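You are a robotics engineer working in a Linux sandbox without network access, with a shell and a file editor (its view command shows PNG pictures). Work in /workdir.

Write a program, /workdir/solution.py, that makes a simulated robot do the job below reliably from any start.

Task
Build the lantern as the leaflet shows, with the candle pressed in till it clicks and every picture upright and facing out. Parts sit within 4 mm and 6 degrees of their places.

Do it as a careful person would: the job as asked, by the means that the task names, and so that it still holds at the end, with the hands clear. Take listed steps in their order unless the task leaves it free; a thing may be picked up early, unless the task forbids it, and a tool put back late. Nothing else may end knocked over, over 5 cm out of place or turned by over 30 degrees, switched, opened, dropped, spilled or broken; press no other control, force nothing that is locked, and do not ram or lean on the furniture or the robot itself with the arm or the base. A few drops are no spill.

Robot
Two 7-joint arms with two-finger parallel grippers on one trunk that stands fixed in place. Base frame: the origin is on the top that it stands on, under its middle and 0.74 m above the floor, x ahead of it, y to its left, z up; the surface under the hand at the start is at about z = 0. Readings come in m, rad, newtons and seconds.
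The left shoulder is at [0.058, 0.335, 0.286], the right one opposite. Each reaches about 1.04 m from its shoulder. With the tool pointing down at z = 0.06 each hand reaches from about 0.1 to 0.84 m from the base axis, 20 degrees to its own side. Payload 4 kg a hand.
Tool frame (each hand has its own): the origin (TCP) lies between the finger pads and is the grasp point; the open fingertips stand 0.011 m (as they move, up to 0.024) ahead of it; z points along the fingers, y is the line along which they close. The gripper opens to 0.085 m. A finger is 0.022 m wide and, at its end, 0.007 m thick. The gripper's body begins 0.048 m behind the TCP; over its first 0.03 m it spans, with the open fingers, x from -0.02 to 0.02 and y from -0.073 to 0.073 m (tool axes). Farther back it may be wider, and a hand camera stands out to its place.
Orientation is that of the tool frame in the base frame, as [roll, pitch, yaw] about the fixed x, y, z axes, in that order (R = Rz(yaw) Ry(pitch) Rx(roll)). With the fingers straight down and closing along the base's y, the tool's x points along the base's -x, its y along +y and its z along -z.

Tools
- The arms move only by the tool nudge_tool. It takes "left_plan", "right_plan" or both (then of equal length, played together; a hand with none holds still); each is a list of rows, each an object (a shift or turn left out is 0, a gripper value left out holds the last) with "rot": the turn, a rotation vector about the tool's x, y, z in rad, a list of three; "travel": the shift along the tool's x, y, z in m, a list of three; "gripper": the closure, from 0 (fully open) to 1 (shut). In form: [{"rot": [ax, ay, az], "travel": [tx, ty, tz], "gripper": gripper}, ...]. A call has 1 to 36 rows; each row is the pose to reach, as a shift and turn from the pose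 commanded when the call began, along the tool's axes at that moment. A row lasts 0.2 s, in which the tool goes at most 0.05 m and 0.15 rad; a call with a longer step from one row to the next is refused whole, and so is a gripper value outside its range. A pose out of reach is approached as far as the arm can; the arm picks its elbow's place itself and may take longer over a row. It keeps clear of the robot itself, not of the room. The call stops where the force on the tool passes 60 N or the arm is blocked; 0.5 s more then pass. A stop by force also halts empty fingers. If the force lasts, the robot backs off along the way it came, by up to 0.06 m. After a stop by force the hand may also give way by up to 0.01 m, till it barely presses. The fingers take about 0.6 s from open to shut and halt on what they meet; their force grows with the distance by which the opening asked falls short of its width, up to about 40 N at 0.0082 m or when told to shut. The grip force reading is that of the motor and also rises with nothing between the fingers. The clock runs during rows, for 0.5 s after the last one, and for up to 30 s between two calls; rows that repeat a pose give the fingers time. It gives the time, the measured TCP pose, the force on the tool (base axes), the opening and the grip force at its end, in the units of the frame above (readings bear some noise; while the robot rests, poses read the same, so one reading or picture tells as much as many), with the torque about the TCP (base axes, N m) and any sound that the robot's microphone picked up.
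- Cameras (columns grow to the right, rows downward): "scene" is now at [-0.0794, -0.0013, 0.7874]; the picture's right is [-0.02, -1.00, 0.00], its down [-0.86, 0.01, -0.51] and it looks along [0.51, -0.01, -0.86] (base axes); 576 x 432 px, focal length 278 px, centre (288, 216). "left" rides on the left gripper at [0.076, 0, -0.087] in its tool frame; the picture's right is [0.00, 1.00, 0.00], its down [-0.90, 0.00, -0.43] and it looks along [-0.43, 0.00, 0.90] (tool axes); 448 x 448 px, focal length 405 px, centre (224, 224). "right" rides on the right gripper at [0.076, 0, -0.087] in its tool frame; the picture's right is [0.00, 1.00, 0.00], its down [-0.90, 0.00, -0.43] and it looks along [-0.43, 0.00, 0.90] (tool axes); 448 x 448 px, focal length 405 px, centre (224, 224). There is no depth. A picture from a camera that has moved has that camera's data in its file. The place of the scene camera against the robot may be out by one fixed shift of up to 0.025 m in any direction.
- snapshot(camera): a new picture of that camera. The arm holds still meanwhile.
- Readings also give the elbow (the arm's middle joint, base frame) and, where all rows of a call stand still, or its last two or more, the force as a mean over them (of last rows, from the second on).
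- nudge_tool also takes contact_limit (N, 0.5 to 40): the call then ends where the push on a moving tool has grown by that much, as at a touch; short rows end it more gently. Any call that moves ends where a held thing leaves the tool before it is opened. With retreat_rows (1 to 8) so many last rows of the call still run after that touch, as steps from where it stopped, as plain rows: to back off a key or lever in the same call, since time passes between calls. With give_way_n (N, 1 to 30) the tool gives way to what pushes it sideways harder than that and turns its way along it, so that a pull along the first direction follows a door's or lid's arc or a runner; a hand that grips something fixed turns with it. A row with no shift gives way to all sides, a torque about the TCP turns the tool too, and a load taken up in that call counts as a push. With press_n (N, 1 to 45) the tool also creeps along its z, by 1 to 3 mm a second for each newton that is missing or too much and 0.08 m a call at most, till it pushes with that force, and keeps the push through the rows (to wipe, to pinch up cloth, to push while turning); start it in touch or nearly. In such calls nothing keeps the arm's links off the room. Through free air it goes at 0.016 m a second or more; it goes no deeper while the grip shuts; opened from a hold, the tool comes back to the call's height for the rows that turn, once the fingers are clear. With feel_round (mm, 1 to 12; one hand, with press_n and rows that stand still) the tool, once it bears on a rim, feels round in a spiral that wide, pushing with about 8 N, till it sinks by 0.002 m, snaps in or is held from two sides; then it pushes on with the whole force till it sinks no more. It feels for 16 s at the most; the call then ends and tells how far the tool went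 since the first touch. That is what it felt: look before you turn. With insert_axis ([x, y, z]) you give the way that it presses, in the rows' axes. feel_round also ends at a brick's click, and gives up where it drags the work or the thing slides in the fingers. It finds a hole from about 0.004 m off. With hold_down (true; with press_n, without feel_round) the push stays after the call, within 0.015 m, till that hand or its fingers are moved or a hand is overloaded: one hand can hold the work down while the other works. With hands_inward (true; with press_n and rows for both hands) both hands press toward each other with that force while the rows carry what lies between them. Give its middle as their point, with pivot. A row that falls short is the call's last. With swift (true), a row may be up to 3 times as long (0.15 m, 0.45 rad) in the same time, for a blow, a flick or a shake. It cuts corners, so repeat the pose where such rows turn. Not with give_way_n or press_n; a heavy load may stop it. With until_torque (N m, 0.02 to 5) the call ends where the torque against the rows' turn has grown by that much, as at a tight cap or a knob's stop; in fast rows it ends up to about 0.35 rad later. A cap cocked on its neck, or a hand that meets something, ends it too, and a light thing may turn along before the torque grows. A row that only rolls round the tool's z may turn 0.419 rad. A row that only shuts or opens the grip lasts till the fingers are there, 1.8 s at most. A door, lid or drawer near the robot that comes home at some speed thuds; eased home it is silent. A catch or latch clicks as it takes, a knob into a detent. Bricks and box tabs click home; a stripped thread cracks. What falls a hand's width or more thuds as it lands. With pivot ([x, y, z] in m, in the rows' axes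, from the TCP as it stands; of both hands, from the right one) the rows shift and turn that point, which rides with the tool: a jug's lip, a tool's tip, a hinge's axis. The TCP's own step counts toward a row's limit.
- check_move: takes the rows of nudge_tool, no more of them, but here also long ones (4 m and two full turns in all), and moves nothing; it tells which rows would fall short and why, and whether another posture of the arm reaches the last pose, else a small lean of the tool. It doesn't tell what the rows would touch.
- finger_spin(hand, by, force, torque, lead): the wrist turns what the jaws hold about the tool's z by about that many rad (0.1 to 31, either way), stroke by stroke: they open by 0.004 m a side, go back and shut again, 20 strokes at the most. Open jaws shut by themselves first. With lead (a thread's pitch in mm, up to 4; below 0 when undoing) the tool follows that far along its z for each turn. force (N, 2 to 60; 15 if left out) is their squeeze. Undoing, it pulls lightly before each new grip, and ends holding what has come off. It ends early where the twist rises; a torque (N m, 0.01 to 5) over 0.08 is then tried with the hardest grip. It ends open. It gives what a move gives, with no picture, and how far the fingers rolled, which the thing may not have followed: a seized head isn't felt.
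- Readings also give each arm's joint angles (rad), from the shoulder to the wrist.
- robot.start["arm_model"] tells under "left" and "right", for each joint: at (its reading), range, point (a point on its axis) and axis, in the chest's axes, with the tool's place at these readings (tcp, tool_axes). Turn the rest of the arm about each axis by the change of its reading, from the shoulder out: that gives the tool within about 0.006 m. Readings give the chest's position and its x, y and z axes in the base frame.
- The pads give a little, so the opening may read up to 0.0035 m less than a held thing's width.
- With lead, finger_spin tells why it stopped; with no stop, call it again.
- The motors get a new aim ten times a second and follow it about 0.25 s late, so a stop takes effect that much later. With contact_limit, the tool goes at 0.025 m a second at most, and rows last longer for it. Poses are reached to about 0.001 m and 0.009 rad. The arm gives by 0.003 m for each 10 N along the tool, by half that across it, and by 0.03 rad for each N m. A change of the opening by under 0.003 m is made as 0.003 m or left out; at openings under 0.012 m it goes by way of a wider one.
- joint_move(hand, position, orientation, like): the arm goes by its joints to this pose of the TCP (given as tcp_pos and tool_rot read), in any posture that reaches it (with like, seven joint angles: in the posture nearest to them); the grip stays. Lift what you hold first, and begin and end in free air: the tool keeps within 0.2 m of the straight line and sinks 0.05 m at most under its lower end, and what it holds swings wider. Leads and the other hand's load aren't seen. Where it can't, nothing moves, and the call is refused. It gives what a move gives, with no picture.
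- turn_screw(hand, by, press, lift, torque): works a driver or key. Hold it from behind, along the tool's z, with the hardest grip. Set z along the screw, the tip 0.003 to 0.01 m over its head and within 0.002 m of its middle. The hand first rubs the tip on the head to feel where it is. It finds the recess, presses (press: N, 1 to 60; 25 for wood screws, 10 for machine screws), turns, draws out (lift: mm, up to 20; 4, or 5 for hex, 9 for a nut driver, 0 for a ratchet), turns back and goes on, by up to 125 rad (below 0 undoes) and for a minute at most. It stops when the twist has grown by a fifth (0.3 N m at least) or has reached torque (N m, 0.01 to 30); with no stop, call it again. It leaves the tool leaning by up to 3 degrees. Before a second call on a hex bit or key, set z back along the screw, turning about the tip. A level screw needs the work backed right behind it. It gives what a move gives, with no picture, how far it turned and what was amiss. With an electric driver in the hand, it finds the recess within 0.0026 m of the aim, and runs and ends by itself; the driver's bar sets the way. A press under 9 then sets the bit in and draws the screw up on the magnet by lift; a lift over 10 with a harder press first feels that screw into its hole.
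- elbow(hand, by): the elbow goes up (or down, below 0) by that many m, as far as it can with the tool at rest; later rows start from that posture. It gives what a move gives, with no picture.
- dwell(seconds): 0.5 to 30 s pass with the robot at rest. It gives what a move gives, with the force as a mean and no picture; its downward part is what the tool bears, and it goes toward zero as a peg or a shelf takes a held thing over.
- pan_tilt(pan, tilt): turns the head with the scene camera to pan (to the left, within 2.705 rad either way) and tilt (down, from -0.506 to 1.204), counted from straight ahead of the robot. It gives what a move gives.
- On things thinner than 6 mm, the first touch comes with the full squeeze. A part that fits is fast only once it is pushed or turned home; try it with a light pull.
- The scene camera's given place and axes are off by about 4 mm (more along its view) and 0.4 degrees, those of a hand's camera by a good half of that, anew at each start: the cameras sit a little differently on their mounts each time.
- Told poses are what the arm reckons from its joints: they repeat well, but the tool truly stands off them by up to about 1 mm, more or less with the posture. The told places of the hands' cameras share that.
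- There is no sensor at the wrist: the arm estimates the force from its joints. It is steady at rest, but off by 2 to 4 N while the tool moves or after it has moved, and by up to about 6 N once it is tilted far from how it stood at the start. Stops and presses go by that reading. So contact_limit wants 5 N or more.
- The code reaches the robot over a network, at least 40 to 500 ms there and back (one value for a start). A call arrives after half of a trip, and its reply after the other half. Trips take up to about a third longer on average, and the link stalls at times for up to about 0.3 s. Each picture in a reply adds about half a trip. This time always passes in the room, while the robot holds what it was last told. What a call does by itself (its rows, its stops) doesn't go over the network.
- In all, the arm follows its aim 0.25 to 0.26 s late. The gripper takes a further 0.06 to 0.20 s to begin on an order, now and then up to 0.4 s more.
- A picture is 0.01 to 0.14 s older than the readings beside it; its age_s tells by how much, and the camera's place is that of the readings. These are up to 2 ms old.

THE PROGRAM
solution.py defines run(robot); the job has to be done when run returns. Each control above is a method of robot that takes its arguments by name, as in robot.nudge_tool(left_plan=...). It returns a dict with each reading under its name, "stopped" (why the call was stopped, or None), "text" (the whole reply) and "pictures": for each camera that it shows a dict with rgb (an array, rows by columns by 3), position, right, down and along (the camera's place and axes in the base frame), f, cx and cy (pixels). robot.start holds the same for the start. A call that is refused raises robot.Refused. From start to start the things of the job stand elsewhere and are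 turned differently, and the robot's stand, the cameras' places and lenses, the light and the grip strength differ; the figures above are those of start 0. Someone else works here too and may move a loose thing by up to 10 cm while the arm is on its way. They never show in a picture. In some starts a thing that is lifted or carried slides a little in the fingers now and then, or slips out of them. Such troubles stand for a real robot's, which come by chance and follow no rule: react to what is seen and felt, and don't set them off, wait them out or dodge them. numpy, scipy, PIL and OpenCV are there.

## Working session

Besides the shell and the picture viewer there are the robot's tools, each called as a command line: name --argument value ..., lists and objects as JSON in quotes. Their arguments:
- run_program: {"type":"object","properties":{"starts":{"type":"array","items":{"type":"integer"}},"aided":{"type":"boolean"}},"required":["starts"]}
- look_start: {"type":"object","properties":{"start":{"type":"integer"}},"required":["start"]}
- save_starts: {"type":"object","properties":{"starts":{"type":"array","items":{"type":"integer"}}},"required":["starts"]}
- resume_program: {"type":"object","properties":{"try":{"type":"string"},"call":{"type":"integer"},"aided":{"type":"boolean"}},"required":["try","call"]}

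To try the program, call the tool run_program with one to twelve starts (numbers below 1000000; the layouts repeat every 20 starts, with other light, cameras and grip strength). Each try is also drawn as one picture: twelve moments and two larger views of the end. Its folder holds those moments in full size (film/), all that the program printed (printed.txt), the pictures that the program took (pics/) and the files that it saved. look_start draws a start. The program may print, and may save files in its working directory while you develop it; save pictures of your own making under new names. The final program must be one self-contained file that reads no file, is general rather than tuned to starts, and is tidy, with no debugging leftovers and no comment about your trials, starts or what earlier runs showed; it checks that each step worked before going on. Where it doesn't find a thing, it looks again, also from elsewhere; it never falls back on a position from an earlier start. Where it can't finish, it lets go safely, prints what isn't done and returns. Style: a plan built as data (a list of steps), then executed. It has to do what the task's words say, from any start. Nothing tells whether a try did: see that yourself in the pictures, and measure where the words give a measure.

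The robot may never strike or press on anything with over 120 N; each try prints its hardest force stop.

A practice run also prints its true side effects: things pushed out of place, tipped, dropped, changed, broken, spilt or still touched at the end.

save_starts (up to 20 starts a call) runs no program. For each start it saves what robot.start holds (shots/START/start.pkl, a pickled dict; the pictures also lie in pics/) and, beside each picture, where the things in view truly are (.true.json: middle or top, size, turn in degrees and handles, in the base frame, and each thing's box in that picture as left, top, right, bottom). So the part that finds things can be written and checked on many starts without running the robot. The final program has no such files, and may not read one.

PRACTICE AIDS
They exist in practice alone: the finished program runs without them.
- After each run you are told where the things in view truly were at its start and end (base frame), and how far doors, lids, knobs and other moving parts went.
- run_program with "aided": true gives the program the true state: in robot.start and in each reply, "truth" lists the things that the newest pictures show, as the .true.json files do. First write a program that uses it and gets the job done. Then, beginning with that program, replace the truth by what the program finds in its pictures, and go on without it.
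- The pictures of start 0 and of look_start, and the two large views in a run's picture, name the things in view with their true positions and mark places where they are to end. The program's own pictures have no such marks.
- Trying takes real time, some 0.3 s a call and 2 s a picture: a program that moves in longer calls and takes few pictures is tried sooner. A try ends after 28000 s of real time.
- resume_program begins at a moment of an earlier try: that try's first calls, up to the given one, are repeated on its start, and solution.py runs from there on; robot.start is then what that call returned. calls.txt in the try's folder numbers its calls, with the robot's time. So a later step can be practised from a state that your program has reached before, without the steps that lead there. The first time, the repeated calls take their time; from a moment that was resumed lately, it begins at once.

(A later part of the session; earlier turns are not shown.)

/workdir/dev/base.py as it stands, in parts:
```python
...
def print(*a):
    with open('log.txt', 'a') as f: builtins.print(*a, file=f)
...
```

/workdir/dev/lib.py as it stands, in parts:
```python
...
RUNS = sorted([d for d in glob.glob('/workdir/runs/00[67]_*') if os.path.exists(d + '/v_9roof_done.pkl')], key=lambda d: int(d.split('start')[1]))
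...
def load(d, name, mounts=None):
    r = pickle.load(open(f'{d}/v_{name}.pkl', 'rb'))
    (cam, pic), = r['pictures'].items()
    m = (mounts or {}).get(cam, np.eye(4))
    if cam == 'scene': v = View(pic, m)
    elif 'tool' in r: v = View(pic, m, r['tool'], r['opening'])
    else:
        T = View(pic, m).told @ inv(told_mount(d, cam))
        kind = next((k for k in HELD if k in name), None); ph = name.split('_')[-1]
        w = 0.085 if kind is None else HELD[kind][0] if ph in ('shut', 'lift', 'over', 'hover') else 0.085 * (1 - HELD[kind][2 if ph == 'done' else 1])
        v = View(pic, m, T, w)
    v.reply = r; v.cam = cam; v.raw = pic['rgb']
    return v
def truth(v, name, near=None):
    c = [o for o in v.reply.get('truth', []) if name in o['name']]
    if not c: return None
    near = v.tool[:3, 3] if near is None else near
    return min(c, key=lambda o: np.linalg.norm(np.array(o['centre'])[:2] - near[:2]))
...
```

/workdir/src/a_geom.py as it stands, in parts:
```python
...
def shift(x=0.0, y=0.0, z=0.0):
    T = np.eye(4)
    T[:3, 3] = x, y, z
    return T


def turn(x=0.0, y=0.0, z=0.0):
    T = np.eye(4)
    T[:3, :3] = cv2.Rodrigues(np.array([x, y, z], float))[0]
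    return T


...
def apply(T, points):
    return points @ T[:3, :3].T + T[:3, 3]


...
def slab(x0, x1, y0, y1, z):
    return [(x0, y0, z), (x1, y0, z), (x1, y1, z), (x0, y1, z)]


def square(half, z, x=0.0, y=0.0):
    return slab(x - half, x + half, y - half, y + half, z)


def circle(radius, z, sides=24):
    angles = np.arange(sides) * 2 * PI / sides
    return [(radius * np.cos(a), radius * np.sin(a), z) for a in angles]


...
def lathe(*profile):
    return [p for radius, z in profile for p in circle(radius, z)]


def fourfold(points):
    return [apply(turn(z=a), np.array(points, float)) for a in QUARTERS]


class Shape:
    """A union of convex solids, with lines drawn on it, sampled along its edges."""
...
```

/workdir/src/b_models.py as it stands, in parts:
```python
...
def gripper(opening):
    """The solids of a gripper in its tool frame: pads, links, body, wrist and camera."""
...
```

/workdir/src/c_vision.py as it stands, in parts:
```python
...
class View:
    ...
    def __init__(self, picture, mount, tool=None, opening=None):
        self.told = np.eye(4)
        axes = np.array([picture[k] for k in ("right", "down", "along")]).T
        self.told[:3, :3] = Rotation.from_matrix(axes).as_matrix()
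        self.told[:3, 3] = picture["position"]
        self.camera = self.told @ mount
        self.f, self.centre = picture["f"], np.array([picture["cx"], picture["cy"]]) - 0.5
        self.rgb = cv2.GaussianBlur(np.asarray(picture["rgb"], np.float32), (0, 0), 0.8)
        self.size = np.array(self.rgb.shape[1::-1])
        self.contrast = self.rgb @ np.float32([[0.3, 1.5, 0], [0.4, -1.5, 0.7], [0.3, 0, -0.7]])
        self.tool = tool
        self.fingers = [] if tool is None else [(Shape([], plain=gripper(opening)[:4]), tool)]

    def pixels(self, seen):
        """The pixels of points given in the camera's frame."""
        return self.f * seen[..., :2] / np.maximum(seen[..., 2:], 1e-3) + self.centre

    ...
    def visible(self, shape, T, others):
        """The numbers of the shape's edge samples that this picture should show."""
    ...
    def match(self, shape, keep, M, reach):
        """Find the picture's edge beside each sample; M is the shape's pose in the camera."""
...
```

View /workdir/tmp/z.png

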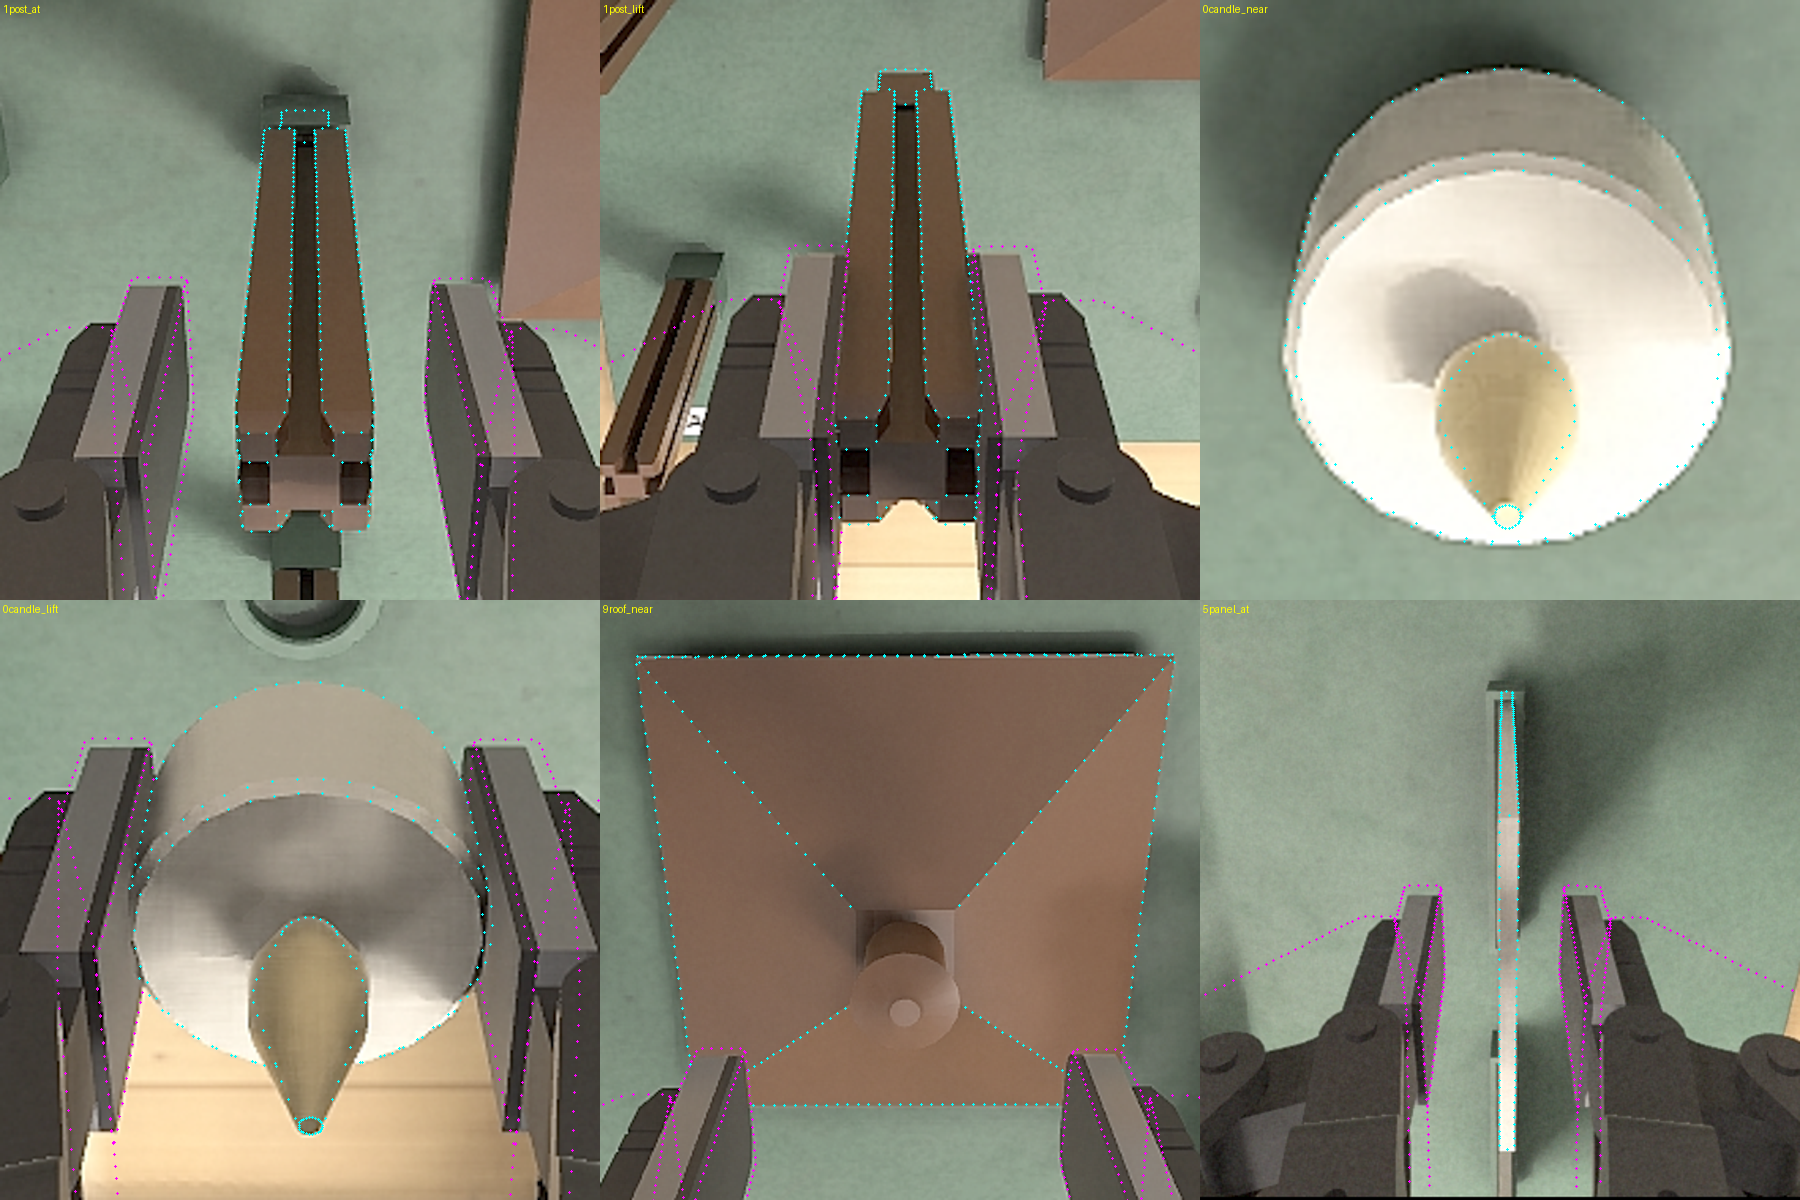

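```bash
cd /workdir; cat > dev/t5.py <<'EOF'
exec(open('/workdir/dev/lib.py').read())
M=pickle.load(open('/workdir/tmp/mounts.pkl','rb'))
which=sys.argv[1]
def data(kind,names,runs):
    D=[]
    for d in runs:
        for n in names:
            if not os.path.exists(f'{d}/v_{n}.pkl'): continue
            v=load(d,n,M[d]); o=truth(v,kind)
            if not o or o['tilt']>3: continue
            T=shift(*o['centre'][:2],o['foot_top_z'][0])
            held=n.split('_')[1] in('lift','over','hover')
            if kind=='panel':
                T=T@shift(-.0015)@turn(y=.035) if not held else T@turn(z=np.radians(o['yaw']+90))
            oth=[]
            if kind=='post' and not held: oth=[(Shape([],plain=[square(9,0)+square(9,17.9)]),T)]
            if kind=='panel' and not held: oth=[(Shape([],plain=[box(-5,5,-42,42,0,12)]),T)]
            v.fingers=[(Shape([],plain=gripper(v.w)[:2]+[np.array(slab(-14,14,v.w*500+7,v.w*500+13,3)+slab(-14,14,v.w*500,v.w*500+22,-60))*[1,s,1] for s in (1,-1)]),v.tool)]
            D.append([v,T,oth,T])
    return D
def score(sh,D,sp,update=False):
    tot=0
    for e in D:
        v,T,oth,T0=e
        keep=v.visible(sh,T,oth)
        T2,_=fit(sh,[v],T,sp,oth,reaches=(4,3,2) if update else (2,))
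        if update: e[1]=T2
        Mx=inv(v.camera)@T2; tg,ac,w,l=v.match(sh,keep,Mx,2)
        r=((v.pixels(apply(Mx,sh.points[keep]))-tg)*ac).sum(1)
        tot+=(w@np.exp(-(r/0.7)**2))/w.sum()
    return tot/len(D)
R=RUNS[::3]
if which=='post':
    p=dict(g=2,zf=104,f=3.2,t=7.4,a=5,b=5,zs=18,c=4,h=8,top=108)
    mk=lambda g,zf,f,t,a,b,zs,c,h,top: Shape(fourfold(slab(g,h,g,h,zs)+slab(g,h,g,h,zf)+slab(f,t,f,t,top))+[square(b,0)+square(a,zs),square(c,zs)+square(c,top)])
    D=data('post',['1post_near','2post_at','1post_lift','2post_lift','4post_near'],R)
if which=='candle':
    p=dict(r=19,z0=8,z1=28,r2=18,z2=29,f0=3,f1=5.5,zf=37,f2=4,zg=45,f3=1,top=52)
    mk=lambda r,z0,z1,r2,z2,f0,f1,zf,f2,zg,f3,top: Shape([lathe((r,z0),(r,z1),(r2,z2)),lathe((10.5,0),(10.5,z0)),lathe((f0,z2),(f1,zf),(f2,zg),(f3,top))])
    D=data('candle',['0candle_near','0candle_far','0candle_at','0candle_lift','cal_left1'],R)
if which=='roof':
    p=dict(h=61,z0=8,z1=11,t=11,zt=41,k=8,r=11,za=56,zb=61,c=3,top=67)
    mk=lambda h,z0,z1,t,zt,k,r,za,zb,c,top: Shape([square(h,z0)+square(h,z1)+square(t,zt),lathe((k,zt),(k,za)),lathe((r,za),(r,zb),(c,top))],spacing=3)
    D=data('roof',['9roof_near','9roof_far','9roof_at','9roof_lift','1post_far','5panel_over'],R)
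if which=='panel':
    p=dict(t=1.5,w=37.5,wb=37.5,top=88)
    mk=lambda t,w,wb,top: Shape([slab(-t,t,-wb,wb,0)+slab(-t,t,-w,w,3)+slab(-t,t,-w,w,top)])
    D=data('panel',['5panel_near','5panel_far','5panel_at','5panel_lift','6panel_over'],R)
sp=[.002,.002,.0001,.003,.003,.02]
for st in (1.0,0.5,0.25,0.12):
    for rep in range(2):
        best=score(mk(**p),D,sp,True); best=score(mk(**p),D,sp)
        for k in p:
            for sg in (1,-1):
                moved=False
                while True:
                    q=dict(p); q[k]+=sg*st*(2 if k.startswith('z') else 1)
                    try: s=score(mk(**q),D,sp)
                    except Exception: break
                    if s<=best+1e-4: break
                    p,best,moved=q,s,True
                if moved: break
    print(which,st,round(best,3),{k:round(x,2) for k,x in p.items()},flush=True)
E=np.array([(e[1]-e[3])[:3,3]*1000 for e in D]); print(E.mean(0),E.std(0))
EOF
sed -i 's/v = View(pic, m, T, w)/v = View(pic, m, T, w); v.w = w/' dev/lib.py
export OMP_NUM_THREADS=1 OPENBLAS_NUM_THREADS=1; (python dev/t5.py post; python dev/t5.py panel) > tmp/o1.txt 2>&1 & (python dev/t5.py candle; python dev/t5.py roof) > tmp/o2.txt 2>&1; wait; cat tmp/o1.txt tmp/o2.txt
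```

```text
post 1.0 0.777 {'g': 3.0, 'zf': 102.0, 'f': 4.2, 't': 7.4, 'a': 6.0, 'b': 5, 'zs': 14.0, 'c': 4, 'h': 8, 'top': 109.0}
post 0.5 0.796 {'g': 3.5, 'zf': 103.0, 'f': 4.2, 't': 7.4, 'a': 6.0, 'b': 5, 'zs': 14.0, 'c': 4, 'h': 8, 'top': 108.5}
post 0.25 0.802 {'g': 3.75, 'zf': 103.0, 'f': 4.45, 't': 7.4, 'a': 6.25, 'b': 5, 'zs': 13.5, 'c': 4, 'h': 8, 'top': 108.75}
post 0.12 0.807 {'g': 3.63, 'zf': 103.0, 'f': 4.33, 't': 7.52, 'a': 6.01, 'b': 5.12, 'zs': 13.74, 'c': 4, 'h': 8, 'top': 108.75}
[-0.293  0.491 -0.046] [0.738 0.525 0.023]
panel 1.0 0.771 {'t': 1.5, 'w': 37.5, 'wb': 37.5, 'top': 94.0}
panel 0.5 0.776 {'t': 1.5, 'w': 37.5, 'wb': 36.5, 'top': 94.5}
panel 0.25 0.776 {'t': 1.5, 'w': 37.5, 'wb': 37.0, 'top': 94.75}
panel 0.12 0.776 {'t': 1.5, 'w': 37.5, 'wb': 37.0, 'top': 94.75}
[0.296 1.77  0.009] [1.275 1.485 0.021]
candle 1.0 0.778 {'r': 19, 'z0': 8, 'z1': 28, 'r2': 17.0, 'z2': 29, 'f0': 3, 'f1': 3.5, 'zf': 37, 'f2': 4, 'zg': 45, 'f3': 1, 'top': 52}
candle 0.5 0.788 {'r': 19, 'z0': 8, 'z1': 28, 'r2': 17.0, 'z2': 29, 'f0': 3, 'f1': 3.5, 'zf': 36.0, 'f2': 4, 'zg': 45, 'f3': 1, 'top': 52}
candle 0.25 0.799 {'r': 19, 'z0': 8, 'z1': 28, 'r2': 17.0, 'z2': 29, 'f0': 3, 'f1': 3.25, 'zf': 36.0, 'f2': 3.75, 'zg': 45.5, 'f3': 1, 'top': 52}
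candle 0.12 0.812 {'r': 19, 'z0': 8.24, 'z1': 28, 'r2': 17.0, 'z2': 29, 'f0': 3, 'f1': 3.37, 'zf': 36.24, 'f2': 3.75, 'zg': 45.5, 'f3': 1, 'top': 52.12}
[ 0.143  0.106 -0.017] [0.848 0.34  0.121]
roof 1.0 0.856 {'h': 61, 'z0': 10.0, 'z1': 11, 't': 10.0, 'zt': 41, 'k': 9.0, 'r': 22.0, 'za': 56.0, 'zb': 61, 'c': 3, 'top': 67}
roof 0.5 0.886 {'h': 61, 'z0': 11.0, 'z1': 11, 't': 10.0, 'zt': 41, 'k': 9.0, 'r': 22.0, 'za': 55.0, 'zb': 61, 'c': 3, 'top': 67}
roof 0.25 0.89 {'h': 61, 'z0': 11.0, 'z1': 11, 't': 10.25, 'zt': 41, 'k': 9.0, 'r': 22.0, 'za': 54.0, 'zb': 61.5, 'c': 3, 'top': 67}
roof 0.12 0.893 {'h': 61, 'z0': 11.0, 'z1': 11, 't': 10.13, 'zt': 41, 'k': 9.0, 'r': 22.12, 'za': 54.0, 'zb': 61.5, 'c': 3, 'top': 67}
[0.152 0.207 0.152] [0.883 0.617 0.13 ]
```

```bash
cd /workdir; sed -i 's|tot+=(w@np.exp(-(r/0.7)\*\*2))/w.sum()|tot+=(w@np.exp(-(r/0.7)**2))-0.15*l.sum()|; s|if s<=best+1e-4|if s<=best*1.0005|' dev/t5.py; sed -i 's|^def data|Shape.__init__.__defaults__=((),(),1.0)\ndef data|; s|,spacing=3)|,spacing=1.5)|; s|for st in (1.0,0.5,0.25,0.12)|for st in (0.5,0.25,0.12)|' dev/t5.py
export OMP_NUM_THREADS=1 OPENBLAS_NUM_THREADS=1; (python dev/t5.py post; python dev/t5.py panel) > tmp/o1.txt 2>&1 & (python dev/t5.py candle; python dev/t5.py roof) > tmp/o2.txt 2>&1; wait; cat tmp/o1.txt tmp/o2.txt
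```

```text
post 0.5 105.312 {'g': 2, 'zf': 104, 'f': 3.2, 't': 7.4, 'a': 5.5, 'b': 5, 'zs': 18, 'c': 4, 'h': 8, 'top': 107.0}
post 0.25 127.837 {'g': 1.75, 'zf': 103.5, 'f': 3.2, 't': 7.4, 'a': 5.75, 'b': 5, 'zs': 18, 'c': 4, 'h': 8, 'top': 107.25}
post 0.12 131.806 {'g': 1.75, 'zf': 103.5, 'f': 3.2, 't': 7.28, 'a': 5.75, 'b': 5, 'zs': 18, 'c': 4.12, 'h': 8, 'top': 107.25}
[-0.173  0.465 -0.045] [0.614 0.56  0.035]
panel 0.5 78.456 {'t': 1.5, 'w': 37.5, 'wb': 39.0, 'top': 93.5}
panel 0.25 78.513 {'t': 1.5, 'w': 37.75, 'wb': 39.0, 'top': 93.75}
panel 0.12 79.199 {'t': 1.5, 'w': 37.75, 'wb': 38.64, 'top': 93.87}
[0.238 1.108 0.009] [1.13  1.138 0.022]
candle 0.5 88.311 {'r': 19, 'z0': 8, 'z1': 28, 'r2': 18, 'z2': 29, 'f0': 3, 'f1': 6.0, 'zf': 35.0, 'f2': 4, 'zg': 45, 'f3': 1, 'top': 52}
candle 0.25 95.659 {'r': 19, 'z0': 8, 'z1': 28, 'r2': 17.75, 'z2': 29, 'f0': 3, 'f1': 6.0, 'zf': 35.0, 'f2': 4, 'zg': 44.5, 'f3': 1, 'top': 52}
candle 0.12 99.859 {'r': 19, 'z0': 7.76, 'z1': 27.76, 'r2': 17.75, 'z2': 29, 'f0': 3.24, 'f1': 6.0, 'zf': 34.76, 'f2': 4, 'zg': 44.5, 'f3': 1, 'top': 52}
[0.051 0.174 0.001] [0.847 0.342 0.128]
roof 0.5 203.665 {'h': 61, 'z0': 10.0, 'z1': 11, 't': 9.5, 'zt': 41, 'k': 9.0, 'r': 10.0, 'za': 60.0, 'zb': 61, 'c': 3, 'top': 67}
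roof 0.25 212.613 {'h': 61, 'z0': 10.5, 'z1': 11, 't': 9.5, 'zt': 41, 'k': 8.75, 'r': 10.25, 'za': 60.5, 'zb': 61, 'c': 3, 'top': 67}
roof 0.12 300.075 {'h': 61, 'z0': 10.98, 'z1': 11, 't': 9.5, 'zt': 41.24, 'k': 8.87, 'r': 10.25, 'za': 60.74, 'zb': 61, 'c': 3, 'top': 67.12}
[0.152 0.219 0.183] [0.883 0.624 0.137]
```

```bash
cd /workdir; cat > src/b_models.py <<'EOF'


HOLE = 42
BOARD_TOP = 0.008
BOARD = Shape([], lines=[slab(-150, 150, -380, 380, 8)], plain=[box(-150, 150, -380, 380, 0, 8)], spacing=8)
BASE = Shape([], lines=[square(57.6, 25), circle(15, 34), *fourfold(square(5.5, 26, HOLE, HOLE))],
             plain=[square(57.4, 0) + square(57.4, 24) + square(56, 26), lathe((14.9, 26), (14.9, 34))])
POST = Shape([*fourfold(slab(1.8, 8, 1.8, 8, 18) + slab(1.8, 8, 1.8, 8, 103.5) + slab(3.2, 7.3, 3.2, 7.3, 107.4)),
              square(5, 0) + square(5.4, 18), square(4, 18) + square(4, 107.4)])
PANEL = Shape([box(-1.5, 1.5, -37.5, 37.5, 0, 88)], spacing=1.5)
CANDLE = Shape([lathe((19, 8), (19, 27.8), (17.8, 29)), lathe((10.5, 0), (10.5, 8)),
                lathe((3.2, 29), (6, 35), (4, 44.5), (1, 52))])
ROOF = Shape([square(61, 11) + square(9.5, 41)], spacing=3,
             plain=[square(56, 0) + square(56, 11), lathe((9, 41), (9, 58)), lathe((10.8, 58), (10.3, 61), (3, 67))])


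def fingertip(opening):
    """How far the fingertips stand ahead of the TCP."""
    return 0.057 * np.sqrt(1 - ((opening / 2 - 0.005) / 0.057) ** 2) - 0.033


def gripper(opening):
    """The solids of a gripper in its tool frame: pads, links, body, wrist and camera."""
    w, tip = opening / 2 / MM, fingertip(opening) / MM
    pad = box(-11, 11, w, w + 7.5, tip - 38, tip)
    link = slab(-14, 14, w + 6, w + 11, tip - 18) + slab(-14, 14, w + 1, w + 19, tip - 44)
    knuckle = slab(-20, 20, w + 1, w + 19, tip - 44) + slab(-20, 20, 5, 70, -80)
    fingers = [np.array(part) * [1, side, 1] for part in (pad, link, knuckle) for side in (1, -1)]
    return fingers + [box(-20, 20, -45, 45, -80, -48), lathe((47, -300), (47, -80)), box(40, 96, -24, 24, -125, -78)]
EOF
sed -i 's/gripper(opening)\[:4\]/gripper(opening)[:6]/' src/c_vision.py
cat > dev/t6.py <<'EOF'
exec(open('/workdir/dev/lib.py').read())
M=pickle.load(open('/workdir/tmp/mounts.pkl','rb'))
def sil(v,sh,T):
    m=np.zeros(v.rgb.shape[:2],np.uint8)
    for c in sh.corners:
        s=apply(inv(v.camera)@T,c)
        if s[:,2].min()<0.005: s=s[s[:,2]>0.005]
        if len(s)>2: cv2.fillConvexPoly(m,cv2.convexHull(np.int32(v.pixels(s).clip(-5000,5000).round())),1)
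    return m
K={'base':BASE,'post':POST,'panel':PANEL,'candle':CANDLE,'roof':ROOF}
S={}
rng=np.random.default_rng(0)
for d in RUNS:
  for name in ['cal_left0','cal_left1','cal_right1','cal_right3','0candle_far','1post_far','2post_far','4post_far','5panel_far','6panel_far','8panel_far','9roof_far','5panel_over']:
    v=load(d,name,M[d]); ms={k:np.zeros((448,448),np.uint8) for k in K}
    for o in v.reply['truth']:
        for k in K:
            if k in o['name']: ms[k]|=sil(v,K[k],shift(*o['centre'][:2],o['foot_top_z'][0])@turn(z=np.radians(o['yaw']+90)))
    b=truth(v,'board')
    if not b: continue
    board=sil(v,BOARD,shift(*b['centre'][:2])); fing=sil(v,v.fingers[0][0],v.tool)
    dil=lambda m,n=9: cv2.dilate(m,np.ones((n,n),np.uint8)); er=lambda m,n=5: cv2.erode(m,np.ones((n,n),np.uint8))
    lg=np.log(v.rgb+8); u=lg[...,0]-lg[...,1]; w=lg[...,2]-lg[...,1]; L=lg.mean(2)
    g=u<np.percentile(u,3)+0.12; F=np.dstack([u-np.median(u[g]),w-np.median(w[g]),L-np.median(L[g])])
    allm=sum(ms.values())+fing
    cls={k:(er(ms[k])>0)&(dil(allm-ms[k])==0) for k in K}
    cls['green']=(er(board,9)>0)&(dil(allm,15)==0); cls['finger']=er(fing,25)>0
    if name in('2post_far','4post_far','0candle_far'): cls['wood']=(dil(board,15)==0)&(dil(allm,25)==0)
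    for k,m in cls.items():
        x=F[m]
        if len(x): S.setdefault(k,[]).append(x[rng.integers(len(x),size=min(len(x),300))])
for k,x in S.items():
    x=np.vstack(x); print(k.ljust(7),*[np.round(np.percentile(x[:,i],[1,5,25,50,75,95,99]),2) for i in range(3)],sep=' ')
im=np.full((500,1500,3),40,np.uint8)
col=dict(base=(255,80,0),post=(255,0,0),roof=(255,160,0),panel=(255,255,255),candle=(150,150,255),green=(0,200,0),finger=(0,0,0),wood=(255,255,0))
for k,x in S.items():
    x=np.vstack(x); x=x[rng.integers(len(x),size=5000)]
    p=[(x[:,0]+.3)*330,(0.5-x[:,1])*400,(1.5-x[:,2])*130]
    for j,(a,b) in enumerate(((0,1),(0,2),(1,2))): im[p[b].clip(0,499).astype(int),p[a].clip(0,499).astype(int)+500*j]=col[k]
Image.fromarray(im).save('/workdir/tmp/z.png')
EOF
python dev/t6.py
```

```text
base    [0.21 0.31 0.39 0.45 0.48 0.52 0.56] [-0.2  -0.15 -0.07 -0.04 -0.    0.07  0.15] [-1.71 -1.1  -0.5  -0.19 -0.06  0.16  0.28]
panel   [-0.05  0.01  0.18  0.2   0.21  0.23  0.25] [-0.06 -0.03 -0.01  0.03  0.08  0.15  0.18] [-1.21 -0.85  0.06  0.24  0.57  0.76  0.82]
roof    [0.35 0.42 0.46 0.48 0.49 0.51 0.54] [-0.18 -0.12 -0.08 -0.06 -0.03 -0.    0.02] [-0.89 -0.6  -0.45 -0.37 -0.26 -0.15 -0.05]
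green   [-0.05 -0.04 -0.02 -0.    0.02  0.05  0.34] [-0.15 -0.02 -0.01 -0.    0.01  0.03  0.04] [-0.83 -0.45 -0.09  0.01  0.1   0.25  0.4 ]
finger  [0.04 0.19 0.22 0.24 0.26 0.3  0.36] [-0.14 -0.03  0.03  0.05  0.08  0.13  0.15] [-1.63 -1.42 -1.02 -0.85 -0.67  0.19  0.57]
candle  [0.11 0.13 0.19 0.22 0.23 0.3  0.32] [-0.22 -0.19  0.03  0.07  0.1   0.16  0.19] [-0.04  0.1   0.44  0.66  0.76  0.84  0.92]
post    [-0.03  0.21  0.34  0.43  0.48  0.59  0.69] [-0.34 -0.25 -0.17 -0.13 -0.09 -0.01  0.01] [-2.06 -1.79 -1.04 -0.79 -0.5  -0.13 -0.04]
wood    [0.11 0.18 0.28 0.32 0.34 0.37 0.38] [-0.22 -0.2  -0.17 -0.14 -0.11  0.05  0.13] [-0.92 -0.1   0.3   0.42  0.51  0.63  0.71]
```

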